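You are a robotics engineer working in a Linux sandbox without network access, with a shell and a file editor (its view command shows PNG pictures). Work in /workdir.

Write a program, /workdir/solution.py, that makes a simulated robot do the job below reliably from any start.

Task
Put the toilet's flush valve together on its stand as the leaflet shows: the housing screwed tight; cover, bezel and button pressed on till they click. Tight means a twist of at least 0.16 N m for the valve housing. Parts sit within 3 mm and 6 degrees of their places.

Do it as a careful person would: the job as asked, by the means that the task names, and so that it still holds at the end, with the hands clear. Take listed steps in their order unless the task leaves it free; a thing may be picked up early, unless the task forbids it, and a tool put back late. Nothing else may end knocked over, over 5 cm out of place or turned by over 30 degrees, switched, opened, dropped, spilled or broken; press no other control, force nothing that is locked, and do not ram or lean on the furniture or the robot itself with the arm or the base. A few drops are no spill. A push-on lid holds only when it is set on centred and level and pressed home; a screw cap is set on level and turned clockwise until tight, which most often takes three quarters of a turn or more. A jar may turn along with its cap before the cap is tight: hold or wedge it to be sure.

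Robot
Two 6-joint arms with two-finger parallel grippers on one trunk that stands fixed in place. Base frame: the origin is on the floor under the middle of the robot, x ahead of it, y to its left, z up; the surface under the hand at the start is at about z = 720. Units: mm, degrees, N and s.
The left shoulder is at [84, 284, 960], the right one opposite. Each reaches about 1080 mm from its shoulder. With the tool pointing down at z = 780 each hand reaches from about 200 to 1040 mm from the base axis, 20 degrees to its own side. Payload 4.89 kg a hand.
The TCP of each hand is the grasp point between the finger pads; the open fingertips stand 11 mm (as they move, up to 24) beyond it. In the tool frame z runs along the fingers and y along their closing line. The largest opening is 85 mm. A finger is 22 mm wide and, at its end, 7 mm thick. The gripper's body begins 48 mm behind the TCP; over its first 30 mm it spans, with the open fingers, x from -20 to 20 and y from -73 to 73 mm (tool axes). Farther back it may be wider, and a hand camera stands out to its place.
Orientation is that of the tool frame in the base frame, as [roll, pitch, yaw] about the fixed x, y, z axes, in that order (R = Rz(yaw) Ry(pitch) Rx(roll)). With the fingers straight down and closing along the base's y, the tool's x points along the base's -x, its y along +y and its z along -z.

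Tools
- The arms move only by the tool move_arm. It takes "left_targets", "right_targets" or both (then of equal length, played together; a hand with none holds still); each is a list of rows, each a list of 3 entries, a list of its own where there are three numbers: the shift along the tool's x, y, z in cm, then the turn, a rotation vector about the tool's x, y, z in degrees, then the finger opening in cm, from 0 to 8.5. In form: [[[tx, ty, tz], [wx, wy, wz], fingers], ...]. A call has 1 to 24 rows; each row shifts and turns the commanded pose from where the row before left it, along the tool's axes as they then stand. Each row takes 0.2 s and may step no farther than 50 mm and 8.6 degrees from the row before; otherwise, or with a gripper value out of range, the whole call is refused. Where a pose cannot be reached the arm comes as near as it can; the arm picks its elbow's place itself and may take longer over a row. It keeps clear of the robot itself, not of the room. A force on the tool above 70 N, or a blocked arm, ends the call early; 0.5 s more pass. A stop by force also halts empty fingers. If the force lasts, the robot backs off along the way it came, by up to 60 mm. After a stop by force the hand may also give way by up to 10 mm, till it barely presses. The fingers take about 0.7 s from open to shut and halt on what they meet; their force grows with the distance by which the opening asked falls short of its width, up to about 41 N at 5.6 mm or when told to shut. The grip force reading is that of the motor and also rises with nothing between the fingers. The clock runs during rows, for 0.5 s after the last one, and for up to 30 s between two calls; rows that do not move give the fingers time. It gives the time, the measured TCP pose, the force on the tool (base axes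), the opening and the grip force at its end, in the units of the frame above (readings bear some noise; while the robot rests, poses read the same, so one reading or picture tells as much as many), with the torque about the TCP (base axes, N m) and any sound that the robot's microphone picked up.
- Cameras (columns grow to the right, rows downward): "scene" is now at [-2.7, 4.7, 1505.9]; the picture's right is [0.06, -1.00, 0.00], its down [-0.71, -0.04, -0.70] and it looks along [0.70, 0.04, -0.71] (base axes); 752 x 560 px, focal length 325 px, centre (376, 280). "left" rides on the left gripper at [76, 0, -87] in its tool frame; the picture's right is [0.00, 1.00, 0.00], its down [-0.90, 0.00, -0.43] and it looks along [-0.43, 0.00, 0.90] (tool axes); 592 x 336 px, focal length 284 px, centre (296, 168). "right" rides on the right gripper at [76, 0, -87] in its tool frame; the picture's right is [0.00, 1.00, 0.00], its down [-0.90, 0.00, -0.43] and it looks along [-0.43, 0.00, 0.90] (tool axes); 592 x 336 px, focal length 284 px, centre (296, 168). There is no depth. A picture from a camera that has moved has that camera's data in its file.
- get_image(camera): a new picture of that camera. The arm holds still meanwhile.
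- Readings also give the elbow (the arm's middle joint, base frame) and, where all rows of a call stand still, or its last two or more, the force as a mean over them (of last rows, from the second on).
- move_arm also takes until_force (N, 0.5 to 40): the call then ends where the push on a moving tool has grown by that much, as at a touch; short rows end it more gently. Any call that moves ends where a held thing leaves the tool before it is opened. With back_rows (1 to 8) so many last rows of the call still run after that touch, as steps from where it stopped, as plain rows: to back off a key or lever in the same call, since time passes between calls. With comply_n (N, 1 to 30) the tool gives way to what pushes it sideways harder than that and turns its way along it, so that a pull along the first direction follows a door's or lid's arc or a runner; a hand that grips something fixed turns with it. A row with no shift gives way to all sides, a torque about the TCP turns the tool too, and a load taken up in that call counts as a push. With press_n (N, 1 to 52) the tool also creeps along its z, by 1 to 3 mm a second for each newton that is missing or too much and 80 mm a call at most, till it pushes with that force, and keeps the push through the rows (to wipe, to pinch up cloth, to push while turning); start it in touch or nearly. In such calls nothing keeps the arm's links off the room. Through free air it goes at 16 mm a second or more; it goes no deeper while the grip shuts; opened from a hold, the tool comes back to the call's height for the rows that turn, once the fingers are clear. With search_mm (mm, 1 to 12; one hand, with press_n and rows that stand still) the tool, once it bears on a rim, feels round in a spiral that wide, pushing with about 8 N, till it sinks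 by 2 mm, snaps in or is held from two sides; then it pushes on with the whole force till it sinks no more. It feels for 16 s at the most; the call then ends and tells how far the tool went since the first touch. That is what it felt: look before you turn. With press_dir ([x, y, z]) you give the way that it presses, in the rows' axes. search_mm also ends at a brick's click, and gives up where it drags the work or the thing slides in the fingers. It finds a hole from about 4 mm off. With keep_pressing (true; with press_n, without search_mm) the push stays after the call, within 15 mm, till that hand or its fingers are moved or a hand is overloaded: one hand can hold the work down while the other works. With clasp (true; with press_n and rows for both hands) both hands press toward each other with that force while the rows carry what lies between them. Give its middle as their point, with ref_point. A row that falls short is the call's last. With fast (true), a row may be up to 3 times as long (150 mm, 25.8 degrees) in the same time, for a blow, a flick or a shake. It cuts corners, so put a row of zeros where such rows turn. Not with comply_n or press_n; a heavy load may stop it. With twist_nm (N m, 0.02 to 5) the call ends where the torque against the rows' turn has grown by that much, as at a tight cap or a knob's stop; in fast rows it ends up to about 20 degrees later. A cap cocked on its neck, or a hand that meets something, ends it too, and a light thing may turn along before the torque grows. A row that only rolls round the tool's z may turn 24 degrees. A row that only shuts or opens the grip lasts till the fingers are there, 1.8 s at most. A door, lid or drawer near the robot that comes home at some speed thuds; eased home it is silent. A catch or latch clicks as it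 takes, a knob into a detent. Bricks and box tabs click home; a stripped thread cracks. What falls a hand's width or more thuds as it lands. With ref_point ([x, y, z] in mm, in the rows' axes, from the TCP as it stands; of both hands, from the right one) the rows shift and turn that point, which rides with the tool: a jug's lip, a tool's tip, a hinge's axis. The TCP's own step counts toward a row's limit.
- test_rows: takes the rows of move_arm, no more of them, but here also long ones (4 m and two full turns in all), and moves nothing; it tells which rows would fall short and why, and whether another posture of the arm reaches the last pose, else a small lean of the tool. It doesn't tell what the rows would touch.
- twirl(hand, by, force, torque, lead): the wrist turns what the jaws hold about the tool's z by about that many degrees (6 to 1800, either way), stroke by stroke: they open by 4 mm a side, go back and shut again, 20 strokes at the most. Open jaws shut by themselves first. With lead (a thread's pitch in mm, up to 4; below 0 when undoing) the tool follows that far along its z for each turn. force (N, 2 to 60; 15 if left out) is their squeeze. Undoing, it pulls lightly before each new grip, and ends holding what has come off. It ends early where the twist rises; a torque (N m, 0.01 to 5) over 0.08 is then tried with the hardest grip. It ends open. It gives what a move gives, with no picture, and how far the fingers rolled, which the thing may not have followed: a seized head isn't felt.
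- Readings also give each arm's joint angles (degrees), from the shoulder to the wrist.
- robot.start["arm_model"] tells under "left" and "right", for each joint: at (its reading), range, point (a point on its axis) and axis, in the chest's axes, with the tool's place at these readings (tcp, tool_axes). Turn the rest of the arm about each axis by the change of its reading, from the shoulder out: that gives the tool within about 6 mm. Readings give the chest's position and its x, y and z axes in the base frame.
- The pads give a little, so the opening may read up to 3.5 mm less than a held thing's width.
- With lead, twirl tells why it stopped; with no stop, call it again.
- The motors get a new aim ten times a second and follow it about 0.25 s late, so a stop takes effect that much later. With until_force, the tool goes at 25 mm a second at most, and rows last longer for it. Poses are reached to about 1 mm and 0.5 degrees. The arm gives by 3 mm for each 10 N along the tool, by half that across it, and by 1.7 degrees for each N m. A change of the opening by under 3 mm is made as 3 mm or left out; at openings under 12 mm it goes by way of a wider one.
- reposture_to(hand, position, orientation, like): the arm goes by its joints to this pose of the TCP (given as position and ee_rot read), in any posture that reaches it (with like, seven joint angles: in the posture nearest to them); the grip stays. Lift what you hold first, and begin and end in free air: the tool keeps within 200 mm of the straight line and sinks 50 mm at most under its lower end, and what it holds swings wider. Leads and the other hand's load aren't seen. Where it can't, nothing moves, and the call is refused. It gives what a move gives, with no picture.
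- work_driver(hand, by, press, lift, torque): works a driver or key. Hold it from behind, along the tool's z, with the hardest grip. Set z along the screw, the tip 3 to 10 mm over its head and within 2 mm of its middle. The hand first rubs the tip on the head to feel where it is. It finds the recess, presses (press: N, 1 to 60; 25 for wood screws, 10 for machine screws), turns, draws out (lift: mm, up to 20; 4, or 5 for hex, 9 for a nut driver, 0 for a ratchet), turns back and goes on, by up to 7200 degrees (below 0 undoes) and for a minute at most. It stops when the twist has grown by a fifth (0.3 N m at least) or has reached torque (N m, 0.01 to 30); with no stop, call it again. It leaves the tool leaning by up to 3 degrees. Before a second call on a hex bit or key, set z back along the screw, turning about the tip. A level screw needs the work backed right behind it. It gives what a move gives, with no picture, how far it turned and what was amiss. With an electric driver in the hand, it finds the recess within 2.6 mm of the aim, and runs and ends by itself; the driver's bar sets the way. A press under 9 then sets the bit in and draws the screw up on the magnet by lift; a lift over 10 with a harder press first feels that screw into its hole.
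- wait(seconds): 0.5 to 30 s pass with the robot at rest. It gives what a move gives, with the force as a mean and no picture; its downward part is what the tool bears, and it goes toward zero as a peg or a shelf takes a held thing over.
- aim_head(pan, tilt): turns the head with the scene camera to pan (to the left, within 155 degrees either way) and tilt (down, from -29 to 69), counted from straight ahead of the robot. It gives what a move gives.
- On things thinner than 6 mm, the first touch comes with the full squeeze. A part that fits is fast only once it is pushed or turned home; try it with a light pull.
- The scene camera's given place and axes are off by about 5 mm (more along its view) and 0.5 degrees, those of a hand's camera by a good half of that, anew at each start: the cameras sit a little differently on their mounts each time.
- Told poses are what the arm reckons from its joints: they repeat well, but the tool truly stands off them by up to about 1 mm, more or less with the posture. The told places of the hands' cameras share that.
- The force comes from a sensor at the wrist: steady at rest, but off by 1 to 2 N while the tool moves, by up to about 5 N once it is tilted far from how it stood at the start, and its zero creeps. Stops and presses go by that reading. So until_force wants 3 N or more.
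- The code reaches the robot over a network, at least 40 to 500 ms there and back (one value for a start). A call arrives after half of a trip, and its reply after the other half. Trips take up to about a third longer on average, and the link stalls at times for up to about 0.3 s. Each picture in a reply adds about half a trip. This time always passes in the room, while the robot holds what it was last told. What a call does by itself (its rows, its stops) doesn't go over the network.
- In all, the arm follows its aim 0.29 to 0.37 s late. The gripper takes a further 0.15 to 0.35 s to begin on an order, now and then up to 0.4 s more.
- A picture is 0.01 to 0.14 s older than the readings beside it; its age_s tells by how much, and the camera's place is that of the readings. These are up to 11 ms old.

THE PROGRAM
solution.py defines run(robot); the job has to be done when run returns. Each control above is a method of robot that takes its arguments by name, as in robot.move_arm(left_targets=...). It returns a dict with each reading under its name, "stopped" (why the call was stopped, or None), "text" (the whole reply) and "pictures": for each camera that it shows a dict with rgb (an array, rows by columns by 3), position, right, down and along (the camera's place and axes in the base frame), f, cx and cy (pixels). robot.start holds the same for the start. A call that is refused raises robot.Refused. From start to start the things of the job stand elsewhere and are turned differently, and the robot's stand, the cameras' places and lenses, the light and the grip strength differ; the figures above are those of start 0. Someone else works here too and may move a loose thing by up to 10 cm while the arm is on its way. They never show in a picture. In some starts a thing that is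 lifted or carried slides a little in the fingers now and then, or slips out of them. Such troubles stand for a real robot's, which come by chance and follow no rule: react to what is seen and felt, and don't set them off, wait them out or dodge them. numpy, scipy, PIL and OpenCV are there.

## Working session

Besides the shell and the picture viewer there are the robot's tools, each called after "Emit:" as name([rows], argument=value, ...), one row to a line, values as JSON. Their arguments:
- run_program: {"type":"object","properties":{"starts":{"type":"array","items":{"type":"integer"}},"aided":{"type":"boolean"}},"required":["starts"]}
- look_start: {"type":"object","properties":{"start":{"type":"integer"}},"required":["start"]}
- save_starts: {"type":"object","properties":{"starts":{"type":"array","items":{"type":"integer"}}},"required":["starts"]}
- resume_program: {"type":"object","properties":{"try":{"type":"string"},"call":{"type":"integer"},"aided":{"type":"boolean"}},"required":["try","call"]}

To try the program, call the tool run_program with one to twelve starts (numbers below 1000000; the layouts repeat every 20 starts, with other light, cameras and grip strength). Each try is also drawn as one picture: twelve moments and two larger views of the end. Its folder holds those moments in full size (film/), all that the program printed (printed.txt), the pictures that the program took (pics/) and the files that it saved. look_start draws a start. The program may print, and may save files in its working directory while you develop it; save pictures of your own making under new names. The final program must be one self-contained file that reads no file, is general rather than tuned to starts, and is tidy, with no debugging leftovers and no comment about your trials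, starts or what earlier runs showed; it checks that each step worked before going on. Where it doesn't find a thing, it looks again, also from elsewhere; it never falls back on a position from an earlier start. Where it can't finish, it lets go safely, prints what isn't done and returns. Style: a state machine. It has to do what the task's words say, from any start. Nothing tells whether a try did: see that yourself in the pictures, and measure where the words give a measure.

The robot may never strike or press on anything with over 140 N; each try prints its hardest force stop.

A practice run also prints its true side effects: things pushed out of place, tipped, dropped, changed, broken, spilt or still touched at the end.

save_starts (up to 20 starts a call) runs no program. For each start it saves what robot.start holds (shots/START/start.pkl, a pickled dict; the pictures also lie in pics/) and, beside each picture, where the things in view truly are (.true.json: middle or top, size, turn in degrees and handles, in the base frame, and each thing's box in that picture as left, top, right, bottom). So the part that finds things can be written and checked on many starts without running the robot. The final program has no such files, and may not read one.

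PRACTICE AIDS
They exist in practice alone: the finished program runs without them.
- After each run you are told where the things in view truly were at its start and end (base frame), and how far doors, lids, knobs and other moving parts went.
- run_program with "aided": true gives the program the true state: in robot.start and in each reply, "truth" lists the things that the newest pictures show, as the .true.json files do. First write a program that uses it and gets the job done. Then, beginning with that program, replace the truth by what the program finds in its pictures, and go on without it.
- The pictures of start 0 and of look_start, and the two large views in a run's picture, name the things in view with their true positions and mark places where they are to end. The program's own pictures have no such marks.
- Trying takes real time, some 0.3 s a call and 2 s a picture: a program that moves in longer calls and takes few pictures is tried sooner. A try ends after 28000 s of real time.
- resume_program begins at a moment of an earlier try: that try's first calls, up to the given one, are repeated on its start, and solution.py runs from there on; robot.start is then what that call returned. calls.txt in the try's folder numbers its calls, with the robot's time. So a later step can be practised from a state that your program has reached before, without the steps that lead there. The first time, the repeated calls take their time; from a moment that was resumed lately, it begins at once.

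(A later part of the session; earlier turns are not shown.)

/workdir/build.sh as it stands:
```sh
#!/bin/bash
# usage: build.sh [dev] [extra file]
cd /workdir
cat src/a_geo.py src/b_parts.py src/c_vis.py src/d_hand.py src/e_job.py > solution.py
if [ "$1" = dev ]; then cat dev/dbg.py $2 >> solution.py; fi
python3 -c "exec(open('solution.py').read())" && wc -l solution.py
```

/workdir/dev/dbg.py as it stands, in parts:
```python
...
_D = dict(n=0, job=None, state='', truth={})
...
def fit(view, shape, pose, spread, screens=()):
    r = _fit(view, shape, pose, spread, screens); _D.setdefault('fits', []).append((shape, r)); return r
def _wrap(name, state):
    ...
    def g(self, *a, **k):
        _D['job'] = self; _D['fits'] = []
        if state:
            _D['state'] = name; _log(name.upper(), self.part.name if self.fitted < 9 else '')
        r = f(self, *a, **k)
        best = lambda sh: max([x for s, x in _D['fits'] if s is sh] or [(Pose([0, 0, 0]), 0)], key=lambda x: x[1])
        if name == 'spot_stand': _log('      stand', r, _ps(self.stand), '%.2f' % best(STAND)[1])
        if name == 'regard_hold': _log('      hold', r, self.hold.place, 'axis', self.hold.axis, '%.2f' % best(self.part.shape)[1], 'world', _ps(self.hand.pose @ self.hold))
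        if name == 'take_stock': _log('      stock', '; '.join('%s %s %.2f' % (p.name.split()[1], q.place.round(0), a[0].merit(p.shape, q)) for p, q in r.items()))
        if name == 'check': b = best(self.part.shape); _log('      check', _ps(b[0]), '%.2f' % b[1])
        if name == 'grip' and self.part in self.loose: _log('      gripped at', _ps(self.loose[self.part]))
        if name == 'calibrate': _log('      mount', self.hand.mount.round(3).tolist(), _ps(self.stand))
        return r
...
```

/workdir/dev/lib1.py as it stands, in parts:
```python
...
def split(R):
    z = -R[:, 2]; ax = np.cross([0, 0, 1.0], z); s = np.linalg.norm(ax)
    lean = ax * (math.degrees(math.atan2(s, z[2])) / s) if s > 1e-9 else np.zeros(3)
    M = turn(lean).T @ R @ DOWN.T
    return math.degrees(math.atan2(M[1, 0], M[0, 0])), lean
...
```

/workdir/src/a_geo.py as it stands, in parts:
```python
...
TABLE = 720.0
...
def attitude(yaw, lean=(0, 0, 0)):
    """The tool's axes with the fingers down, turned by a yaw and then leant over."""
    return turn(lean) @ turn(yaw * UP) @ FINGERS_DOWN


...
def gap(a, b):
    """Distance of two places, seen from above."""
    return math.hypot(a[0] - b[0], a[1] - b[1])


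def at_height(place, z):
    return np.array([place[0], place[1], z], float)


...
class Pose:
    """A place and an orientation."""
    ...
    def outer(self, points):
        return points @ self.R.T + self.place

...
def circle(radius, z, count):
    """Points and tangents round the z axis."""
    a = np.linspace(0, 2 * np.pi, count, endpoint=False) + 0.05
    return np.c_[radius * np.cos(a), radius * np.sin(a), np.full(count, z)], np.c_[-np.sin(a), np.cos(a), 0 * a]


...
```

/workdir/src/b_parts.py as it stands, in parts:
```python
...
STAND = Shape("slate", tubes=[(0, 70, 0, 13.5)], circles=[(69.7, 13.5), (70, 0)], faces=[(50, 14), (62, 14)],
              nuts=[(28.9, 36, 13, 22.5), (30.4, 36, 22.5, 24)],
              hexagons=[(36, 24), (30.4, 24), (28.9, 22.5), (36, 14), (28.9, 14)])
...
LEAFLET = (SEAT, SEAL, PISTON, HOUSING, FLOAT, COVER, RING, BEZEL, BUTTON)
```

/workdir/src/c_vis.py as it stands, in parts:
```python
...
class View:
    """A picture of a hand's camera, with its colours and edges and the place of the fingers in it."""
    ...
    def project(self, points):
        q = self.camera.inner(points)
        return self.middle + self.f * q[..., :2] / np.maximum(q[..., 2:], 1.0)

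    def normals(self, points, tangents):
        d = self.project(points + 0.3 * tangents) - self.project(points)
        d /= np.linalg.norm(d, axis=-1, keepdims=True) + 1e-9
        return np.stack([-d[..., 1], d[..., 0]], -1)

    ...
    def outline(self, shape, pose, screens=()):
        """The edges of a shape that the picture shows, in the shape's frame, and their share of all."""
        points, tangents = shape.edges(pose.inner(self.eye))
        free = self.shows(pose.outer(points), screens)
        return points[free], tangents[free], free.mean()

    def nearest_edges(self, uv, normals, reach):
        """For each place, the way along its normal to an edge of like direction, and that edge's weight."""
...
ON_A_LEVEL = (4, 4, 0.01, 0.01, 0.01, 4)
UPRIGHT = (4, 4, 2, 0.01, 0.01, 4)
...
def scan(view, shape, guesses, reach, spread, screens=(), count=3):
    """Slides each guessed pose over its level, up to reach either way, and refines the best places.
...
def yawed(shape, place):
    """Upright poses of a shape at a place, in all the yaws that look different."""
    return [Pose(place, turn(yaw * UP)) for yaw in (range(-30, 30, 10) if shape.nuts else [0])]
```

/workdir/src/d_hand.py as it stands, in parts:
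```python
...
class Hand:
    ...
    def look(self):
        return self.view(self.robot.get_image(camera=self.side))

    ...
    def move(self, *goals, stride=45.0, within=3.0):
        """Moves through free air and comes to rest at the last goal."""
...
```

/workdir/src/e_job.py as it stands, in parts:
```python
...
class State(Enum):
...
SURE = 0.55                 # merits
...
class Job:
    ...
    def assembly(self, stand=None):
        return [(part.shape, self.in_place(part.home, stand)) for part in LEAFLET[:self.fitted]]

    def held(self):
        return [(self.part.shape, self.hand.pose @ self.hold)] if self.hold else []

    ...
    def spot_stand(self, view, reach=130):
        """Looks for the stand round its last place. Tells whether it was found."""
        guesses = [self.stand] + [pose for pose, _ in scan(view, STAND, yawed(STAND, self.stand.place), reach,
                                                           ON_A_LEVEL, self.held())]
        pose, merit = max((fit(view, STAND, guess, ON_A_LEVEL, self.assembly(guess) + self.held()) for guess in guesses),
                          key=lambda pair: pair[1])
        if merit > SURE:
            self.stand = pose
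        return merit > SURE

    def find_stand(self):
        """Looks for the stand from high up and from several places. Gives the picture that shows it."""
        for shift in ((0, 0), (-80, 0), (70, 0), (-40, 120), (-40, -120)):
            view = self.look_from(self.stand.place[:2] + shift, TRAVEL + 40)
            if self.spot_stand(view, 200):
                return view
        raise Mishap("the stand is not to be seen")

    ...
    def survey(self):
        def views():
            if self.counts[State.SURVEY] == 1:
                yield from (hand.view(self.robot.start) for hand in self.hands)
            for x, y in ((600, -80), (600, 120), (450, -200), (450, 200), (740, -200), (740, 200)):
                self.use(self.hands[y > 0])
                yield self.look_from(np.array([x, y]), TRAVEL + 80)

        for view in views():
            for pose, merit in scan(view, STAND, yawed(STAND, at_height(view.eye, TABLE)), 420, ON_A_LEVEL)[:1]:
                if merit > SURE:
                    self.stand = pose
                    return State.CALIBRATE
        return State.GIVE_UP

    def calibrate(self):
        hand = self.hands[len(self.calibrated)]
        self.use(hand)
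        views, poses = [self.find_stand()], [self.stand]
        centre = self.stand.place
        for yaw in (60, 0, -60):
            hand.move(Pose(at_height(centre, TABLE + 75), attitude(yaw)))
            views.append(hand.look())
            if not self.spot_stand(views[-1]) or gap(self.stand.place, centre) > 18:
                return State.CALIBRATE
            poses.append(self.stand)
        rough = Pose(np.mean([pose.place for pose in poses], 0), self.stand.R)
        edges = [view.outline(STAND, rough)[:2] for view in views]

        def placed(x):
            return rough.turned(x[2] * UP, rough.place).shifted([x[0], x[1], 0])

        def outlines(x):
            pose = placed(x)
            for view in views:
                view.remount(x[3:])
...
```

```bash
cd /workdir && head -50 runs/018_start1/log.txt | cut -c1-260
```

```text
SURVEY valve seat
   PIC v000_survey_seat TRUE [725.0, 240.0, 752.0] yaw -90.0 tilt 0 z [729.0, 775.0] | stand TRUE [635.0, 70.0, 732.0] yaw -90.0 tilt
CALIBRATE valve seat
      2.9 l n5 w85  -> [539.9 400.2 959.4] yaw -0.0 lean [-0.  -0.1] F [ 0.9 -0.1  0. ] Tz 0.01 w 85.2   TRUE [725.0, 240.0, 752.0] yaw -90.0 tilt 0 z [729.0, 775.0]
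      5.0 r n7 w85  -> [637.6  66.6 974.2] yaw 0.0 lean [-0.1 -0. ] F [0.4 0.  0.9] Tz 0.00 w 85.2   TRUE [725.0, 240.0, 752.0] yaw -90.0 tilt 0 z [729.0, 775.0]
   PIC v001_calibrate_seat TRUE [725.0, 240.0, 752.0] yaw -90.0 tilt 0 z [729.0, 775.0] | stand TRUE [635.0, 70.0, 732.0] yaw -90.0 tilt
      stand True [637.71  67.48 720.  ] tilt 0.0 yaw -1.1 0.76
      8.7 r n10 w85  -> [638.3  67.5 795.4] yaw 60.2 lean [0.  0.1] F [-0.2  0.1  0.3] Tz 0.01 w 85.2   TRUE [725.0, 240.0, 752.0] yaw -90.0 tilt 0 z [729.0, 775.0]
   PIC v002_calibrate_seat TRUE [725.0, 240.0, 752.0] yaw -90.0 tilt 0 z [729.0, 775.0] | stand TRUE [635.0, 70.0, 732.0] yaw -90.0 tilt
      stand False [637.71  67.48 720.  ] tilt 0.0 yaw -1.1 0.50
      mount [0.0, 0.0, 0.0, 0.0, 0.0, 0.0] [637.71  67.48 720.  ] tilt 0.0 yaw -1.1
CALIBRATE valve seat
     14.1 r n14 w85  -> [637.4  67.6 975.3] yaw -0.2 lean [-0.1 -0.2] F [0.9 0.6 0.2] Tz 0.00 w 85.2   TRUE [725.0, 240.0, 752.0] yaw -90.0 tilt 0 z [729.0, 775.0]
   PIC v003_calibrate_seat TRUE [725.0, 240.0, 752.0] yaw -90.0 tilt 0 z [729.0, 775.0] | stand TRUE [635.0, 70.0, 732.0] yaw -90.0 tilt
      stand True [638.05  67.52 720.  ] tilt 0.0 yaw -1.9 0.74
     17.8 r n10 w85  -> [636.7  67.5 795.3] yaw 60.1 lean [0.3 0.1] F [ 0.4 -0.2  0.7] Tz 0.01 w 85.2   TRUE [725.0, 240.0, 752.0] yaw -90.0 tilt 0 z [729.0, 775.0]
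   PIC v004_calibrate_seat TRUE [725.0, 240.0, 752.0] yaw -90.0 tilt 0 z [729.0, 775.0] | stand TRUE [635.0, 70.0, 732.0] yaw -90.0 tilt
      stand False [638.05  67.52 720.  ] tilt 0.0 yaw -1.9 0.47
      mount [0.0, 0.0, 0.0, 0.0, 0.0, 0.0] [638.05  67.52 720.  ] tilt 0.0 yaw -1.9
CALIBRATE valve seat
     23.4 r n14 w85  -> [638.   68.  974.5] yaw 0.1 lean [-0.1 -0.1] F [0.6 0.2 0.2] Tz 0.00 w 85.2   TRUE [725.0, 240.0, 752.0] yaw -90.0 tilt 0 z [729.0, 775.0]
   PIC v005_calibrate_seat TRUE [725.0, 240.0, 752.0] yaw -90.0 tilt 0 z [729.0, 775.0] | stand TRUE [635.0, 70.0, 732.0] yaw -90.0 tilt
      stand True [638.3  67.  720. ] tilt 0.0 yaw -2.4 0.70
     27.1 r n10 w85  -> [638.   66.5 795.4] yaw 59.8 lean [-0.2  0.2] F [0.2 0.2 1. ] Tz 0.01 w 85.2   TRUE [725.0, 240.0, 752.0] yaw -90.0 tilt 0 z [729.0, 775.0]
   PIC v006_calibrate_seat TRUE [725.0, 240.0, 752.0] yaw -90.0 tilt 0 z [729.0, 775.0] | stand TRUE [635.0, 70.0, 732.0] yaw -90.0 tilt
      stand False [638.3  67.  720. ] tilt 0.0 yaw -2.4 0.46
      mount [0.0, 0.0, 0.0, 0.0, 0.0, 0.0] [638.3  67.  720. ] tilt 0.0 yaw -2.4
CALIBRATE valve seat
     32.7 r n14 w85  -> [638.3  66.8 974.8] yaw 0.0 lean [ 0.2 -0.3] F [ 0.5 -0.2  0. ] Tz 0.00 w 85.2   TRUE [725.0, 240.0, 752.0] yaw -90.0 tilt 0 z [729.0, 775.0]
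   PIC v007_calibrate_seat TRUE [725.0, 240.0, 752.0] yaw -90.0 tilt 0 z [729.0, 775.0] | stand TRUE [635.0, 70.0, 732.0] yaw -90.0 tilt
      stand True [638.25  66.76 720.  ] tilt 0.0 yaw -0.7 0.69
     36.5 r n10 w85  -> [637.5  66.7 795. ] yaw 60.0 lean [0.  0.2] F [0.7 0.1 0.8] Tz 0.01 w 85.2   TRUE [725.0, 240.0, 752.0] yaw -90.0 tilt 0 z [729.0, 775.0]
   PIC v008_calibrate_seat TRUE [725.0, 240.0, 752.0] yaw -90.0 tilt 0 z [729.0, 775.0] | stand TRUE [635.0, 70.0, 732.0] yaw -90.0 tilt
      stand False [638.25  66.76 720.  ] tilt 0.0 yaw -0.7 0.45
      mount [0.0, 0.0, 0.0, 0.0, 0.0, 0.0] [638.25  66.76 720.  ] tilt 0.0 yaw -0.7
CALIBRATE valve seat
     42.2 r n14 w85  -> [638.6  66.5 975.9] yaw 0.2 lean [-0.2  0.1] F [ 0.5 -0.6  0.2] Tz -0.01 w 85.2   TRUE [725.0, 240.0, 752.0] yaw -90.0 tilt 0 z [729.0, 775.0]
   PIC v009_calibrate_seat TRUE [725.0, 240.0, 752.0] yaw -90.0 tilt 0 z [729.0, 775.0] | stand TRUE [635.0, 70.0, 732.0] yaw -90.0 tilt
      stand True [638.57  66.99 720.  ] tilt 0.0 yaw -2.6 0.69
     46.0 r n10 w85  -> [638.6  67.8 794. ] yaw 59.8 lean [ 0.2 -0.1] F [0.3 0.1 0.4] Tz 0.01 w 85.2   TRUE [725.0, 240.0, 752.0] yaw -90.0 tilt 0 z [729.0, 775.0]
   PIC v010_calibrate_seat TRUE [725.0, 240.0, 752.0] yaw -90.0 tilt 0 z [729.0, 775.0] | stand TRUE [635.0, 70.0, 732.0] yaw -90.0 tilt
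      stand False [638.57  66.99 720.  ] tilt 0.0 yaw -2.6 0.43
      mount [0.0, 0.0, 0.0, 0.0, 0.0, 0.0] [638.57  66.99 720.  ] tilt 0.0 yaw -2.6
CALIBRATE valve seat
     51.7 r n15 w85  -> [638.3  67.3 975.4] yaw -0.0 lean [-0.  0.] F [ 0.3  0.1 -0.4] Tz 0.01 w 85.2   TRUE [725.0, 240.0, 752.0] yaw -90.0 tilt 0 z [729.0, 775.0]
   PIC v011_calibrate_seat TRUE [725.0, 240.0, 752.0] yaw -90.0 tilt 0 z [729.0, 775.0] | stand TRUE [635.0, 70.0, 732.0] yaw -90.0 tilt
      stand True [637.72  67.16 720.  ] tilt 0.0 yaw -2.3 0.74
     55.4 r n10 w85  -> [637.8  66.4 795.7] yaw 60.1 lean [-0.1  0.2] F [ 0.6 -0.2  0.3] Tz 0.00 w 85.2   TRUE [725.0, 240.0, 752.0] yaw -90.0 tilt 0 z [729.0, 775.0]
   PIC v012_calibrate_seat TRUE [725.0, 240.0, 752.0] yaw -90.0 tilt 0 z [729.0, 775.0] | stand TRUE [635.0, 70.0, 732.0] yaw -90.0 tilt
      stand False [637.72  67.16 720.  ] tilt 0.0 yaw -2.3 0.48
```

```bash
cd /workdir && python3 - <<'E'
p='src/e_job.py'; s=open(p).read()
s=s.replace('''        guesses = [self.stand] + [pose for pose, _ in scan(view, STAND, yawed(STAND, self.stand.place), reach,
                                                           ON_A_LEVEL, self.held())]
        pose, merit = max((fit(view, STAND, guess, ON_A_LEVEL, self.assembly(guess) + self.held()) for guess in guesses),
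                          key=lambda pair: pair[1])
        if merit > SURE:
            self.stand = pose
        return merit > SURE
''','''        spread = ON_A_LEVEL if self.hand in self.calibrated else UPRIGHT
        finds = scan(view, STAND, yawed(STAND, self.stand.place), reach, spread, self.held())
        pose, merit = max((fit(view, STAND, guess, spread, self.assembly(guess) + self.held())
                           for guess in [self.stand] + [pose for pose, _ in finds]), key=lambda pair: pair[1])
        if merit > SURE:
            self.stand = Pose(at_height(pose.place, TABLE), pose.R)
        return merit > SURE
''')
s=s.replace('''420, ON_A_LEVEL)[:1]:
                if merit > SURE:
                    self.stand = pose
''','''420, UPRIGHT)[:1]:
                if merit > SURE:
                    self.stand = Pose(at_height(pose.place, TABLE), pose.R)
''')
s=s.replace('''        views, poses = [self.find_stand()], [self.stand]
        centre = self.stand.place
        for yaw in (60, 0, -60):
            hand.move(Pose(at_height(centre, TABLE + 75), attitude(yaw)))
            views.append(hand.look())
            if not self.spot_stand(views[-1]) or gap(self.stand.place, centre) > 18:
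                return State.CALIBRATE
            poses.append(self.stand)
        rough = Pose(np.mean([pose.place for pose in poses], 0), self.stand.R)
''','''        views = [self.find_stand()]
        rough = self.stand
        for yaw in (60, 0, -60):
            hand.move(Pose(at_height(rough.place, TABLE + 75), attitude(yaw)))
            views.append(hand.look())
''')
open(p,'w').write(s)
p='dev/dbg.py'; s=open(p).read()
s=s.replace("_D['job'] = self; _D['fits'] = []\n        if state:\n","_D['job'] = self; n0 = len(_D.setdefault('fits', []))\n        if state:\n            _D['fits'] = []; n0 = 0\n")
s=s.replace("for s, x in _D['fits'] if","for s, x in _D['fits'][n0:] if")
open(p,'w').write(s)
E
cat > dev/off.py <<'E'
"""offline helpers: load the sources and saved views"""
import sys,pickle,glob,json,time
for f in 'a_geo b_parts c_vis d_hand e_job'.split(): exec(open(f'/workdir/src/{f}.py').read())
np.set_printoptions(precision=2,suppress=True,linewidth=220)
PARTS={p.name.split()[1]:p for p in LEAFLET}
def load(f,mount=None):
    P=pickle.load(open(f,'rb'))
    v=View(P,Pose(P['tcp'],P['R']),P['width'],P['mount'] if mount is None else np.array(mount)); v.P=P
    return v
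def draw(v,things,scale=2,screens=()):
    im=cv2.resize(np.ascontiguousarray(v.P['rgb'][:,:,::-1]),None,fx=scale,fy=scale,interpolation=cv2.INTER_CUBIC)
    for sh,pose in things:
        p,t,_=v.outline(sh,pose,screens)
        if not len(p): continue
        q=pose.outer(p); uv=v.project(q); way,w=v.nearest_edges(uv,v.normals(q,t@pose.R.T),1.5)
        for a,ok in zip(uv,(w>0)&(abs(way)<1.1)): cv2.circle(im,tuple(np.round((a+.5)*scale-.5).astype(int).tolist()),1,(0,255,0) if ok else (0,0,255),-1)
    return im
def ps(p): return '%s tilt %.1f yaw %.1f' % (p.place, p.tilt, p.yaw)
E
./build.sh dev
```

```text
1090 solution.py
```

Emit:
run_program(starts=[1,2], aided=true)

```text
start 1: the program ran to its end; ended at 405 s after 219 calls; force stops 0; side effects: none; picture: runs/019_start1/film.png
truly, at the start (base frame, mm): valve stand middle [635.0, 70.0, 732.0], turned -90.0 degrees; valve seat middle [725.0, 240.0, 752.0], turned -90.0 degrees; rubber seal middle [620.0, 240.0, 739.0], turned -90.0 degrees; valve piston middle [737.0, -90.0, 787.0], turned -90.0 degrees; valve float middle [725.0, 340.0, 744.0], turned -90.0 degrees; spacer ring middle [620.0, 340.0, 735.0], turned -90.0 degrees; valve housing middle [739.0, -214.0, 758.0], turned -90.0 degrees; valve cover middle [611.0, -214.0, 744.0], turned -90.0 degrees; button bezel middle [611.0, -86.0, 742.0], turned -90.0 degrees; flush button middle [675.0, -146.0, 738.0], turned -90.0 degrees; seal board middle [675.0, 290.0, 728.0], turned -90.0 degrees; housing board middle [675.0, -150.0, 734.0], turned -90.0 degrees; small towel middle [937.0, 535.0, 742.0], its own corners [[907.0, 533.0, 723.0], [821.0, 471.0, 751.0], [868.0, 496.0, 779.0], [1025.0, 663.0, 728.0]], 26%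 lying open
truly, at the end (base frame, mm): valve stand middle [635.0, 70.0, 732.0], turned -90.0 degrees; valve seat middle [635.0, 70.0, 757.0], turned -91.0 degrees; valve piston middle [636.0, 70.0, 820.0], turned -74.0 degrees; spacer ring middle [636.0, 69.0, 852.0], turned -30.0 degrees; valve housing middle [635.0, 70.0, 793.0], turned 96.0 degrees; valve cover middle [635.0, 70.0, 831.0], turned -90.0 degrees; button bezel middle [636.0, 70.0, 879.0], turned -89.0 degrees; flush button middle [636.0, 70.0, 892.0], turned -150.0 degrees; seal board middle [675.0, 290.0, 728.0], turned -90.0 degrees; housing board middle [675.0, -150.0, 734.0], turned -90.0 degrees
valve seat: fitted
rubber seal: fitted
valve piston: fitted
valve housing: tight at 0.30 N m after 536 degrees
valve housing: fitted
valve float: fitted
valve cover: clicked
valve cover: fitted
spacer ring: fitted
button bezel: clicked
button bezel: fitted
flush button: clicked
flush button: fitted
The flush valve is put together.

start 2: the program ran to its end; ended at 400 s after 220 calls; force stops 0; side effects: none; picture: runs/019_start2/film.png
truly, at the start (base frame, mm): valve stand middle [735.0, 70.0, 732.0], turned -90.0 degrees; valve seat middle [825.0, 240.0, 752.0], turned -90.0 degrees; rubber seal middle [720.0, 240.0, 739.0], turned -90.0 degrees; valve piston middle [837.0, -90.0, 787.0], turned -90.0 degrees; valve float middle [825.0, 340.0, 744.0], turned -90.0 degrees; spacer ring middle [720.0, 340.0, 735.0], turned -90.0 degrees; valve housing middle [839.0, -214.0, 758.0], turned -90.0 degrees; valve cover middle [711.0, -214.0, 744.0], turned -90.0 degrees; button bezel middle [711.0, -86.0, 742.0], turned -90.0 degrees; flush button middle [775.0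, -146.0, 738.0], turned -90.0 degrees; seal board middle [775.0, 290.0, 728.0], turned -90.0 degrees; housing board middle [775.0, -150.0, 734.0], turned -90.0 degrees
truly, at the end (base frame, mm): valve stand middle [735.0, 70.0, 732.0], turned -90.0 degrees; valve seat middle [735.0, 70.0, 757.0], turned -92.0 degrees; spacer ring middle [735.0, 71.0, 852.0], turned -59.0 degrees; valve housing middle [735.0, 70.0, 793.0], turned 122.0 degrees; valve cover middle [735.0, 70.0, 831.0], turned -90.0 degrees; button bezel middle [735.0, 71.0, 879.0], turned -90.0 degrees; flush button middle [735.0, 71.0, 892.0], turned -61.0 degrees; seal board middle [775.0, 290.0, 728.0], turned -90.0 degrees; housing board middle [775.0, -150.0, 734.0], turned -90.0 degrees
valve seat: fitted
rubber seal: fitted
valve piston: fitted
valve housing: tight at 0.31 N m after 545 degrees
valve housing: fitted
valve float: fitted
valve cover: clicked
valve cover: fitted
spacer ring: fitted
button bezel: clicked
button bezel: fitted
flush button: clicked
flush button: fitted
The flush valve is put together.
```

```bash
cd /workdir && sed -e 's/| stand TRUE.*//' -e 's/lean \[[^]]*\] //' -e 's/  */ /g' runs/019_start1/log.txt | cut -c1-200 | sed -n 1,175p
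```

```text
SURVEY valve seat
 PIC v000_survey_seat TRUE [725.0, 240.0, 752.0] yaw -90.0 tilt 0 z [729.0, 775.0] 
CALIBRATE valve seat
 2.8 l n5 w85 -> [539.9 399.9 959.3] yaw -0.0 F [0.6 0.4 0.1] Tz 0.00 w 85.2 TRUE [725.0, 240.0, 752.0] yaw -90.0 tilt 0 z [729.0, 775.0]
 5.0 r n7 w85 -> [639. 68.2 974.5] yaw 0.0 F [ 0.3 -0.2 0.8] Tz 0.01 w 85.2 TRUE [725.0, 240.0, 752.0] yaw -90.0 tilt 0 z [729.0, 775.0]
 PIC v001_calibrate_seat TRUE [725.0, 240.0, 752.0] yaw -90.0 tilt 0 z [729.0, 775.0] 
 stand True [639.19 68.16 720. ] tilt 0.0 yaw -0.4 0.88
 8.7 r n10 w85 -> [638.9 68. 795.2] yaw 60.1 F [-0.2 -0.4 0.7] Tz 0.02 w 85.2 TRUE [725.0, 240.0, 752.0] yaw -90.0 tilt 0 z [729.0, 775.0]
 PIC v002_calibrate_seat TRUE [725.0, 240.0, 752.0] yaw -90.0 tilt 0 z [729.0, 775.0] 
 11.7 r n10 w85 -> [639. 67.8 795.6] yaw -0.3 F [0.9 0.4 0.4] Tz 0.01 w 85.2 TRUE [725.0, 240.0, 752.0] yaw -90.0 tilt 0 z [729.0, 775.0]
 PIC v003_calibrate_seat TRUE [725.0, 240.0, 752.0] yaw -90.0 tilt 0 z [729.0, 775.0] 
 14.8 r n10 w85 -> [639. 67.8 794.7] yaw -59.7 F [0.1 0.5 1.2] Tz 0.00 w 85.2 TRUE [725.0, 240.0, 752.0] yaw -90.0 tilt 0 z [729.0, 775.0]
 PIC v004_calibrate_seat TRUE [725.0, 240.0, 752.0] yaw -90.0 tilt 0 z [729.0, 775.0] 
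 stand True [635.34 69.27 720. ] tilt 0.0 yaw -1.1 0.85
 stock ring [620. 341. 728.] 0.88; cover [ 610. -216. 728.] 0.85; button [ 674. -147. 730.] 0.85; piston [737. -92. 732.] 0.84; seal [620. 240. 737.] 0.82; float [726. 341. 727.] 0.81; seat [724. 238.
 mount [0.987, -0.394, -4.323, 0.253, 0.045, -0.001] [635.34 69.27 720. ] tilt 0.0 yaw -1.1
CALIBRATE valve seat
 23.6 r n16 w85 -> [ 539.7 -400.3 959.2] yaw 0.1 F [0.5 0.4 0.3] Tz 0.00 w 85.2 TRUE [725.0, 240.0, 752.0] yaw -90.0 tilt 0 z [729.0, 775.0]
 26.3 l n10 w85 -> [634.6 69.8 975.5] yaw -0.0 F [0.1 0.7 0. ] Tz 0.01 w 85.2 TRUE [725.0, 240.0, 752.0] yaw -90.0 tilt 0 z [729.0, 775.0]
 PIC v005_calibrate_seat TRUE [725.0, 240.0, 752.0] yaw -90.0 tilt 0 z [729.0, 775.0] 
 stand True [636.01 70.15 720. ] tilt 0.0 yaw 0.3 0.93
 30.0 l n10 w85 -> [636.9 69.6 794.8] yaw 60.0 F [ 0.2 -0.1 0.2] Tz 0.02 w 85.2 TRUE [725.0, 240.0, 752.0] yaw -90.0 tilt 0 z [729.0, 775.0]
 PIC v006_calibrate_seat TRUE [725.0, 240.0, 752.0] yaw -90.0 tilt 0 z [729.0, 775.0] 
 33.1 l n10 w85 -> [635.5 70.3 794.5] yaw -0.2 F [ 0.3 -0.1 0.2] Tz 0.00 w 85.2 TRUE [725.0, 240.0, 752.0] yaw -90.0 tilt 0 z [729.0, 775.0]
 PIC v007_calibrate_seat TRUE [725.0, 240.0, 752.0] yaw -90.0 tilt 0 z [729.0, 775.0] 
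 36.1 l n10 w85 -> [636.8 70.4 795.1] yaw -59.7 F [-0.2 -0.5 0. ] Tz 0.00 w 85.2 TRUE [725.0, 240.0, 752.0] yaw -90.0 tilt 0 z [729.0, 775.0]
 PIC v008_calibrate_seat TRUE [725.0, 240.0, 752.0] yaw -90.0 tilt 0 z [729.0, 775.0] 
 stand True [634.92 69.78 720. ] tilt 0.0 yaw 0.5 0.86
 stock cover [ 611. -215. 728.] 0.95; float [725. 342. 727.] 0.90; ring [619. 341. 728.] 0.89; piston [737. -91. 731.] 0.89; button [ 674. -146. 729.] 0.87; seal [619. 240. 738.] 0.82; housing [ 738. 
 mount [-0.652, 0.196, 3.096, 0.392, 0.043, 0.118] [634.92 69.78 720. ] tilt 0.0 yaw 0.5
SEEK valve seat
 44.6 l n14 w85 -> [709. 239.5 935.2] yaw -0.1 F [-0.4 -0.2 -0.2] Tz 0.00 w 85.2 TRUE [725.0, 240.0, 752.0] yaw -90.0 tilt 0 z [729.0, 775.0]
 PIC v009_seek_seat TRUE [725.0, 240.0, 752.0] yaw -90.0 tilt 0 z [729.0, 775.0] 
 stand True [634.34 69.75 720. ] tilt 0.0 yaw 0.1 0.91
 stock seal [619. 240. 738.] 0.97; ring [619. 340. 730.] 0.86; float [724. 340. 729.] 0.84; seat [724. 240. 729.] 0.75
GRIP valve seat
 51.1 l n5 w85 -> [724.9 239.2 801. ] yaw -0.2 F [ 0.2 -0.5 0.3] Tz 0.01 w 85.2 TRUE [725.0, 240.0, 752.0] yaw -90.0 tilt 0 z [729.0, 775.0]
 PIC v010_grip_seat TRUE [725.0, 240.0, 752.0] yaw -90.0 tilt 0 z [729.0, 775.0] 
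 53.3 l n2 w78 -> [724.7 240.8 801.2] yaw 0.3 F [ 0.3 -0.3 -0.2] Tz 0.01 w 78.4 TRUE [725.0, 240.0, 752.0] yaw -90.0 tilt 0 z [729.0, 775.0]
 54.5 l n2 w78 -> [724.8 239.1 801.2] yaw -0.2 F [0.1 0.3 0. ] Tz 0.01 w 78.4 TRUE [725.0, 240.0, 752.0] yaw -90.0 tilt 0 z [729.0, 775.0]
 57.9 l n13 w78 {'until_force': 6.0} -> [725.1 240.6 765. ] yaw -0.2 F [-0.2 -0.2 0.7] Tz 0.03 w 78.4 TRUE [725.0, 240.0, 752.0] yaw -90.0 tilt 0 z [729.0, 775.0]
 60.3 l n2 w50 -> [725.1 240.5 765.2] yaw -0.2 F [-0.3 -0.1 0.9] Tz 0.01 w 57.7 TRUE [725.0, 241.0, 752.0] yaw -90.0 tilt 0 z [729.0, 775.0]
 PIC v011_grip_seat TRUE [725.0, 241.0, 752.0] yaw -90.0 tilt 0 z [729.0, 775.0] 
 hold True [ 0.38 -0. 36. ] axis [-0. -0. -1.] 0.77 world [724.66 240.37 729.2 ] tilt 0.2 yaw -0.1
 gripped at [724.94 239.91 729. ] tilt 0.0 yaw 0.1
CARRY valve seat
 63.0 l n8 w50 -> [634.7 69.4 791. ] yaw -0.2 F [-0.4 -0.5 -0.6] Tz 0.01 w 57.7 TRUE [635.0, 69.0, 778.0] yaw -90.0 tilt 0 z [754.0, 801.0]
 PIC v012_carry_seat TRUE [635.0, 70.0, 778.0] yaw -90.0 tilt 0 z [754.0, 801.0] 
 hold True [-0. -0.06 36.3 ] axis [-0. -0. -1.] 0.73 world [634.83 69.15 754.7 ] tilt 0.1 yaw -0.1
 stand True [634.75 69.75 720. ] tilt 0.0 yaw -0.0 0.84
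 65.3 l n2 w50 -> [634.7 70.8 785.4] yaw 0.3 F [-0.2 0. -0.2] Tz 0.02 w 57.7 TRUE [635.0, 71.0, 772.0] yaw -89.0 tilt 1 z [749.0, 796.0]
INSERT valve seat
 67.7 l n8 w50 {'until_force': 6.0} -> [635.3 70.2 770.5] yaw 0.3 F [-0.2 -0.4 0.9] Tz 0.02 w 57.7 e on the tool changed by as much as was asked TRUE [635.0, 70.0, 757.0] yaw -89.0 tilt 0 z [734.0, 78
RELEASE valve seat
 69.3 l n2 w78 -> [635.2 70.2 770.5] yaw 0.3 F [-0.3 -0.6 0.7] Tz 0.01 w 78.7 TRUE [635.0, 70.0, 757.0] yaw -89.0 tilt 0 z [734.0, 780.0]
 70.7 l n3 w78 -> [635.1 70.1 809.5] yaw 0.3 F [0.1 0.2 0.2] Tz -0.01 w 78.7 TRUE [635.0, 70.0, 757.0] yaw -89.0 tilt 0 z [734.0, 780.0]
CHECK valve seat
 72.1 l n3 w85 -> [654.3 70.3 823.1] yaw -0.2 F [-0.6 0.2 -0.1] Tz 0.00 w 85.2 TRUE [635.0, 70.0, 757.0] yaw -89.0 tilt 0 z [734.0, 780.0]
 PIC v013_check_seat TRUE [635.0, 70.0, 757.0] yaw -89.0 tilt 0 z [734.0, 780.0] 
 stand True [634.96 69.77 720. ] tilt 0.0 yaw 0.4 0.59
 check [635.99 70.03 733.58] tilt 1.2 yaw 0.7 0.76
ADVANCE valve seat
SEEK rubber seal
 75.3 l n8 w85 -> [604.2 239.9 935.1] yaw -0.1 F [ 0.3 -0.8 -0.1] Tz 0.00 w 85.2 TRUE [620.0, 240.0, 739.0] yaw -90.0 tilt 0 z [737.0, 742.0]
 PIC v014_seek_seal TRUE [620.0, 240.0, 739.0] yaw -90.0 tilt 0 z [737.0, 742.0] 
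 stand True [634.28 70.2 720. ] tilt 0.0 yaw 0.0 0.83
 stock seal [619. 240. 738.] 0.94; ring [619. 341. 729.] 0.89; float [726. 341. 727.] 0.88; button [737. -90. 729.] 0.46
GRIP rubber seal
 79.7 l n6 w85 -> [619.4 257.6 785.5] yaw 0.2 F [-0.4 -0.3 0.2] Tz 0.01 w 85.2 TRUE [620.0, 240.0, 739.0] yaw -90.0 tilt 0 z [737.0, 742.0]
 PIC v015_grip_seal TRUE [620.0, 240.0, 739.0] yaw -90.0 tilt 0 z [737.0, 742.0] 
 81.8 l n2 w19 -> [620.3 257. 785.4] yaw 0.1 F [-0.1 0.5 0.1] Tz 0.01 w 18.9 TRUE [620.0, 240.0, 739.0] yaw -90.0 tilt 0 z [737.0, 742.0]
 84.2 l n8 w19 {'until_force': 6.0} -> [620.3 256.7 763. ] yaw 0.1 F [-0.2 0.1 0.1] Tz 0.02 w 18.9 TRUE [620.0, 240.0, 739.0] yaw -90.0 tilt 0 z [737.0, 742.0]
 86.4 l n2 w6 -> [620.3 256.7 763.2] yaw 0.1 F [-0.2 0.1 0.3] Tz 0.02 w 11.5 TRUE [620.0, 240.0, 739.0] yaw -90.0 tilt 0 z [737.0, 742.0]
 PIC v016_grip_seal TRUE [620.0, 240.0, 739.0] yaw -90.0 tilt 0 z [737.0, 742.0] 
 hold True [ 0.41 -17.36 25.27] axis [ 0.02 0. -1. ] 0.88 world [619.88 239.43 737.87] tilt 0.8 yaw -0.0
 gripped at [620. 239.74 737. ] tilt 0.0 yaw -0.0
CARRY rubber seal
 89.1 l n8 w6 -> [625.5 84.9 817.9] yaw 29.9 F [-0.1 0.4 -0.3] Tz 0.00 w 11.5 TRUE [633.0, 70.0, 794.0] yaw -60.0 tilt 1 z [791.0, 797.0]
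 PIC v017_carry_seal TRUE [634.0, 70.0, 794.0] yaw -60.0 tilt 1 z [791.0, 797.0] 
 hold True [ 0.47 -16.97 25.53] axis [ 0.02 0. -1. ] 0.88 world [633.1 69.75 792.35] tilt 0.2 yaw 29.8
 stand True [634.39 70.25 720. ] tilt 0.0 yaw 0.1 0.75
 91.2 l n2 w6 -> [627.3 85.7 810.8] yaw 30.0 F [0. 0.3 0.2] Tz 0.01 w 11.5 TRUE [635.0, 71.0, 787.0] yaw -60.0 tilt 1 z [784.0, 790.0]
INSERT rubber seal
 93.0 l n5 w6 {'until_force': 6.0} -> [627.2 85.6 804.6] yaw 30.0 F [0.1 0.1 0.9] Tz 0.01 w 11.5 e on the tool changed by as much as was asked TRUE [635.0, 71.0, 781.0] yaw -60.0 tilt 1 z [778.0, 784.
RELEASE rubber seal
 94.5 l n2 w18 -> [627.2 85.7 804.7] yaw 30.0 F [0.5 0. 0.1] Tz 0.00 w 17.7 TRUE [635.0, 71.0, 780.0] yaw -60.0 tilt 3 z [776.0, 784.0]
 95.7 l n2 w18 -> [627. 85.9 821.7] yaw 30.0 F [-0.2 0. -0.9] Tz -0.02 w 17.7 TRUE [635.0, 71.0, 780.0] yaw -60.0 tilt 3 z [776.0, 784.0]
CHECK rubber seal
 97.7 l n6 w85 -> [654.5 70.4 824.2] yaw -0.1 F [-0.1 0.3 -0.5] Tz 0.02 w 85.2 TRUE [635.0, 71.0, 780.0] yaw -60.0 tilt 3 z [776.0, 784.0]
 PIC v018_check_seal TRUE [635.0, 71.0, 780.0] yaw -60.0 tilt 3 z [776.0, 784.0] 
 stand True [634.88 69.85 720. ] tilt 0.0 yaw 0.0 0.81
 check [634.58 70.49 777.75] tilt 1.8 yaw 0.0 0.90
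ADVANCE rubber seal
SEEK valve piston
 101.8 l n12 w85 -> [539.1 399.7 959.9] yaw 0.0 F [ 0. -0.5 -0.2] Tz 0.01 w 85.2 TRUE [737.0, -90.0, 787.0] yaw -90.0 tilt 0 z [732.0, 843.0]
 104.5 r n10 w85 -> [722. -90.3 934.2] yaw -0.0 F [0.5 0. 0.5] Tz 0.00 w 85.2 TRUE [737.0, -90.0, 787.0] yaw -90.0 tilt 0 z [732.0, 843.0]
 PIC v019_seek_piston TRUE [737.0, -90.0, 787.0] yaw -90.0 tilt 0 z [732.0, 843.0] 
 stand True [634.79 69.39 720. ] tilt 0.0 yaw 0.2 0.78
 stock button [ 674. -147. 728.] 0.81; housing [ 738. -214. 730.] 0.78; piston [736. -91. 734.] 0.75
GRIP valve piston
 108.7 r n4 w85 -> [736.5 -91.5 880.5] yaw -0.0 F [ 0.6 -0.8 0.4] Tz 0.01 w 85.2 TRUE [737.0, -90.0, 787.0] yaw -90.0 tilt 0 z [732.0, 843.0]
 PIC v020_grip_piston TRUE [737.0, -90.0, 787.0] yaw -90.0 tilt 0 z [732.0, 843.0] 
 110.8 r n2 w42 -> [737.7 -90. 880. ] yaw -0.0 F [ 1.3 -0.3 0.8] Tz 0.01 w 42.5 TRUE [737.0, -90.0, 787.0] yaw -90.0 tilt 0 z [732.0, 843.0]
 112.0 r n2 w42 -> [736.3 -90.4 878.9] yaw -0.0 F [ 0.4 -0.3 0.7] Tz 0.01 w 42.5 TRUE [737.0, -90.0, 787.0] yaw -90.0 tilt 0 z [732.0, 843.0]
 113.2 r n2 w42 -> [737.1 -90.8 879.9] yaw -0.0 F [0.6 0.1 0.3] Tz 0.01 w 42.5 TRUE [737.0, -90.0, 787.0] yaw -90.0 tilt 0 z [732.0, 843.0]
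 118.0 r n20 w42 {'until_force': 6.0} -> [737.1 -90.6 821.6] yaw -0.0 F [1. 0.2 0.7] Tz 0.01 w 42.5 TRUE [737.0, -90.0, 787.0] yaw -90.0 tilt 0 z [732.0, 843.0]
 120.2 r n2 w14 -> [737.1 -90.6 821.7] yaw -0.0 F [1.1 0.2 0.7] Tz 0.01 w 22.0 TRUE [737.0, -90.0, 788.0] yaw -90.0 tilt 0 z [732.0, 843.0]
 PIC v021_grip_piston TRUE [737.0, -90.0, 788.0] yaw -90.0 tilt 0 z [732.0, 843.0] 
 hold True [-0.28 -0.37 88.11] axis [ 0.01 0. -1. ] 0.80 world [737.07 -90.82 733.59] tilt 0.4 yaw -0.0
 gripped at [736.9 -90.39 732. ] tilt 0.0 yaw -0.1
CARRY valve piston
 122.9 r n8 w14 -> [635.4 69.7 881.6] yaw -0.0 F [ 0.9 -0.5 0.2] Tz 0.02 w 22.0 TRUE [635.0, 70.0, 847.0] yaw -90.0 tilt 0 z [792.0, 903.0]
 PIC v022_carry_piston TRUE [635.0, 70.0, 847.0] yaw -90.0 tilt 0 z [792.0, 903.0] 
 hold True [ 0.13 -0.15 88.23] axis [ 0.01 0. -1. ] 0.87 world [634.81 70.01 793.37] tilt 0.4 yaw -0.1
 stand True [635.9 69.41 720. ] tilt 0.0 yaw -2.4 0.82
 124.8 r n2 w14 -> [636.6 69.3 875.1] yaw 0.0 F [ 1.1 -0.3 0.3] Tz 0.01 w 22.0 TRUE [636.0, 70.0, 841.0] yaw -90.0 tilt 0 z [785.0, 896.0]
INSERT valve piston
 127.4 r n10 w14 {'until_force': 6.0} -> [636.9 69.5 855.1] yaw 0.0 F [ 1.3 -0.1 0.5] Tz 0.02 w 22.0 e on the tool changed by as much as was asked TRUE [636.0, 70.0, 821.0] yaw -90.0 tilt 0 z [765.0, 
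RELEASE valve piston
 129.0 r n2 w42 -> [636.9 69.5 855.3] yaw 0.0 F [1. 0.1 0.8] Tz 0.02 w 42.5 TRUE [636.0, 70.0, 821.0] yaw -90.0 tilt 0 z [765.0, 876.0]
 130.6 r n4 w42 -> [636.6 69.6 915.7] yaw 0.0 F [ 1.1 0. -0.1] Tz -0.01 w 42.5 TRUE [636.0, 70.0, 821.0] yaw -90.0 tilt 0 z [765.0, 876.0]
CHECK valve piston
 132.6 r n3 w85 -> [656.7 68.7 919.6] yaw -0.0 F [0.3 0.7 0.4] Tz 0.01 w 84.9 TRUE [636.0, 70.0, 821.0] yaw -90.0 tilt 0 z [765.0, 876.0]
 PIC v023_check_piston TRUE [636.0, 70.0, 821.0] yaw -90.0 tilt 0 z [765.0, 876.0] 
 stand True [635.53 69.27 720. ] tilt 0.0 yaw -0.7 0.75
 check [635.9 69.24 767.49] tilt 0.3 yaw -0.9 0.83
ADVANCE valve piston
SEEK valve housing
 135.8 r n9 w85 -> [ 722. -214.7 936.4] yaw 0.1 F [1.2 0.5 0.5] Tz 0.00 w 84.9 TRUE [739.0, -214.0, 758.0] yaw -90.0 tilt 0 z [729.0, 787.0]
 PIC v024_seek_housing TRUE [739.0, -214.0, 758.0] yaw -90.0 tilt 0 z [729.0, 787.0] 
 stand True [635.2 69.2 720. ] tilt 0.0 yaw -0.6 0.60
 stock button [ 675. -146. 729.] 0.83; housing [ 738. -215. 730.] 0.81
GRIP valve housing
 139.6 r n5 w85 -> [ 739.4 -215.7 814.3] yaw 0.1 F [1.3 0.1 0.9] Tz 0.02 w 84.9 TRUE [739.0, -214.0, 758.0] yaw -90.0 tilt 0 z [729.0, 787.0]
 PIC v025_grip_housing TRUE [739.0, -214.0, 758.0] yaw -90.0 tilt 0 z [729.0, 787.0] 
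 141.1 r n2 w78 -> [ 739.1 -214.2 813.1] yaw 0.1 F [0.4 0. 0.2] Tz 0.01 w 78.1 TRUE [739.0, -214.0, 758.0] yaw -90.0 tilt 0 z [729.0, 787.0]
 142.3 r n2 w78 -> [ 738.9 -214.5 814.4] yaw -0.4 F [0.2 0.6 0.4] Tz 0.01 w 78.1 TRUE [739.0, -214.0, 758.0] yaw -90.0 tilt 0 z [729.0, 787.0]
 144.7 r n8 w78 {'until_force': 6.0} -> [ 738.7 -214.3 793.4] yaw -0.4 F [ 0.5 -0.1 0.6] Tz 0.02 w 78.1 TRUE [739.0, -214.0, 758.0] yaw -90.0 tilt 0 z [729.0, 787.0]
 147.1 r n2 w50 -> [ 739.5 -214.6 793.6] yaw -0.5 F [0.3 0.3 3.9] Tz 0.01 w 58.0 TRUE [740.0, -214.0, 758.0] yaw -90.0 tilt 0 z [729.0, 787.0]
 PIC v026_grip_housing TRUE [740.0, -214.0, 758.0] yaw -90.0 tilt 0 z [729.0, 787.0] 
 hold True [ 0.01 -0.48 64.17] axis [-0. 0.01 -1. ] 0.84 world [ 739.83 -214.75 729.43] tilt 0.2 yaw -0.2
 gripped at [ 739.16 -214.68 729. ] tilt 0.0 yaw -0.2
CARRY valve housing
 150.6 r n12 w50 -> [634.3 69.6 952.7] yaw -0.0 F [ 1. -0.7 -0.5] Tz 0.01 w 58.0 TRUE [634.0, 70.0, 917.0] yaw -90.0 tilt 0 z [888.0, 946.0]
 PIC v027_carry_housing TRUE [634.0, 70.0, 917.0] yaw -90.0 tilt 0 z [888.0, 946.0] 
 hold True [-0.04 -0.67 63.96] axis [-0.01 0.01 -1. ] 0.86 world [634.23 69.27 888.74] tilt 0.5 yaw 0.3
 stand True [635.75 69.42 720. ] tilt 0.0 yaw 2.6 0.78
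 152.4 r n2 w50 -> [635.4 68.5 945.3] yaw 0.0 F [ 1.1 -0.4 0.4] Tz 0.01 w 58.0 TRUE [636.0, 69.0, 910.0] yaw -90.0 tilt 0 z [880.0, 939.0]
 153.6 r n2 w50 -> [635.1 69.8 946.2] yaw 0.0 F [ 0.7 -0.3 0. ] Tz 0.01 w 58.0 TRUE [635.0, 71.0, 911.0] yaw -90.0 tilt 0 z [881.0, 940.0]
INSERT valve housing
 162.8 r n40 w50 {'until_force': 6.0} -> [636.3 70.8 835.5] yaw -0.1 F [ 0. -1.5 1.4] Tz 0.00 w 58.0 e on the tool changed by as much as was asked TRUE [636.0, 71.0, 800.0] yaw -89.0 tilt 1 z [770.0, 
SCREW valve housing
 164.4 r n2 w75 -> [636.4 70.7 835.5] yaw -0.1 F [ 0.4 -0.1 0.4] Tz 0.01 w 74.7 TRUE [635.0, 71.0, 799.0] yaw -89.0 tilt 0 z [770.0, 828.0]
 166.6 r n7 w75 -> [636.1 71.2 835.7] yaw 110.3 F [1. 0.3 0.5] Tz 0.01 w 74.7 TRUE [635.0, 71.0, 799.0] yaw -89.0 tilt 0 z [770.0, 828.0]
 167.8 r n2 w75 -> [636.7 70.7 832.5] yaw 110.2 F [ 0.7 -0.8 0.7] Tz 0.01 w 74.7 TRUE [635.0, 71.0, 799.0] yaw -89.0 tilt 0 z [770.0, 828.0]
 170.2 r n2 w0 -> [637. 70.3 833. ] yaw 110.1 F [-1.5 -0.3 3.6] Tz 0.02 w 58.0 TRUE [637.0, 71.0, 800.0] yaw -89.0 tilt 1 z [770.0, 829.0]
 174.2 r n16 w0 {'press_n': 8, 'twist_nm': 0.25} -> [635.7 70.6 830.1] yaw -109.9 F [-3.9 -0.9 7.4] Tz 0.04 w 58.0 TRUE [635.0, 71.0, 797.0] yaw 51.0 tilt 0 z [768.0, 826.0]
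 176.2 r n2 w75 -> [635.8 70.3 830.1] yaw -109.9 F [1.3 0.2 0.5] Tz 0.01 w 74.7 TRUE [636.0, 71.0, 797.0] yaw 51.0 tilt 0 z [768.0, 826.0]
 179.1 r n11 w75 -> [636.9 70.5 828. ] yaw 109.9 F [0.3 0.1 2.6] Tz 0.01 w 74.7 TRUE [635.0, 70.0, 797.0] yaw 52.0 tilt 0 z [768.0, 826.0]
 180.3 r n2 w75 -> [636.9 70.2 831.3] yaw 109.9 F [ 0.8 -0.4 -0.3] Tz 0.01 w 74.7 TRUE [635.0, 70.0, 797.0] yaw 52.0 tilt 0 z [768.0, 826.0]
 181.5 r n2 w75 -> [637.6 71.1 832.4] yaw 109.9 F [ 0.4 -0.5 0.3] Tz 0.00 w 74.7 TRUE [635.0, 70.0, 797.0] yaw 52.0 tilt 0 z [768.0, 826.0]
 183.7 r n2 w0 -> [637.4 71. 832.7] yaw 109.9 F [-0.2 -0.4 0.5] Tz -0.02 w 57.4 TRUE [637.0, 71.0, 797.0] yaw 51.0 tilt 2 z [767.0, 828.0]
 187.1 r n13 w0 {'press_n': 8, 'twist_nm': 0.25} -> [636.1 70.1 829.9] yaw -70.0 F [-4.8 -4. 6.6] Tz 0.05 w 57.4 TRUE [636.0, 71.0, 795.0] yaw -128.0 tilt 0 z [766.0, 824.0]
 188.6 r n4 w0 {'press_n': 8} -> [636.1 70.2 829.7] yaw -90.1 F [-5.4 -3.7 7.2] Tz 0.05 w 57.4 TRUE [636.0, 71.0, 795.0] yaw -148.0 tilt 0 z [765.0, 824.0]
 190.2 r n4 w0 {'press_n': 8} -> [635.9 70.3 829.5] yaw -110.0 F [-4.5 -2.8 8.6] Tz 0.04 w 57.4 TRUE [636.0, 71.0, 794.0] yaw -168.0 tilt 0 z [765.0, 824.0]
 192.2 r n2 w75 -> [635.9 70.1 829.5] yaw -110.0 F [0.1 0.3 0.1] Tz 0.00 w 75.3 TRUE [636.0, 71.0, 794.0] yaw -168.0 tilt 0 z [765.0, 823.0]
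 195.4 r n12 w75 -> [637.2 70.8 828.4] yaw 110.1 F [-0.7 0. 5.1] Tz -0.03 w 75.3 TRUE [636.0, 70.0, 795.0] yaw -167.0 tilt 1 z [765.0, 825.0]
 196.6 r n2 w75 -> [637.8 70.2 830.2] yaw 109.8 F [-0.1 -0.1 1. ] Tz -0.01 w 75.3 TRUE [635.0, 70.0, 794.0] yaw -167.0 tilt 0 z [765.0, 823.0]
 197.8 r n2 w75 -> [637.1 70.6 832.2] yaw 110.3 F [ 0.9 -0.5 0. ] Tz -0.01 w 75.3 TRUE [635.0, 70.0, 794.0] yaw -167.0 tilt 0 z [765.0, 823.0]
 200.2 r n2 w0 -> [636.8 70.6 832.5] yaw 110.3 F [ 0. -0.6 -0.2] Tz -0.01 w 57.4 TRUE [636.0, 71.0, 795.0] yaw -168.0 tilt 1 z [765.0, 825.0]
 201.7 r n4 w0 {'press_n': 8} -> [636.7 70.7 832.1] yaw 90.4 F [-2. -1.6 7.6] Tz 0.04 w 57.4 TRUE [636.0, 71.0, 794.0] yaw 172.0 tilt 1 z [765.0, 824.0]
 203.3 r n4 w0 {'press_n': 8} -> [636.5 70.4 831.9] yaw 70.3 F [-1.7 -1. 7.9] Tz 0.04 w 57.4 TRUE [636.0, 71.0, 794.0] yaw 152.0 tilt 1 z [765.0, 824.0]
 204.9 r n4 w0 {'press_n': 8} -> [636.9 70.5 831.8] yaw 50.3 F [-2.8 -1.5 8.6] Tz 0.04 w 57.4 TRUE [636.0, 71.0, 794.0] yaw 132.0 tilt 1 z [764.0, 824.0]
 206.4 r n4 w0 {'press_n': 8} -> [636.8 69.9 831.5] yaw 30.5 F [-2.2 -2. 7.6] Tz 0.12 w 57.4 TRUE [636.0, 70.0, 794.0] yaw 112.0 tilt 1 z [764.0, 824.0]
 208.0 r n4 w0 {'press_n': 8} -> [636.7 69.9 831.4] yaw 14.5 F [-3.8 -3.5 8.9] Tz 0.29 w 57.4 TRUE [636.0, 70.0, 794.0] yaw 96.0 tilt 1 z [764.0, 823.0]
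```

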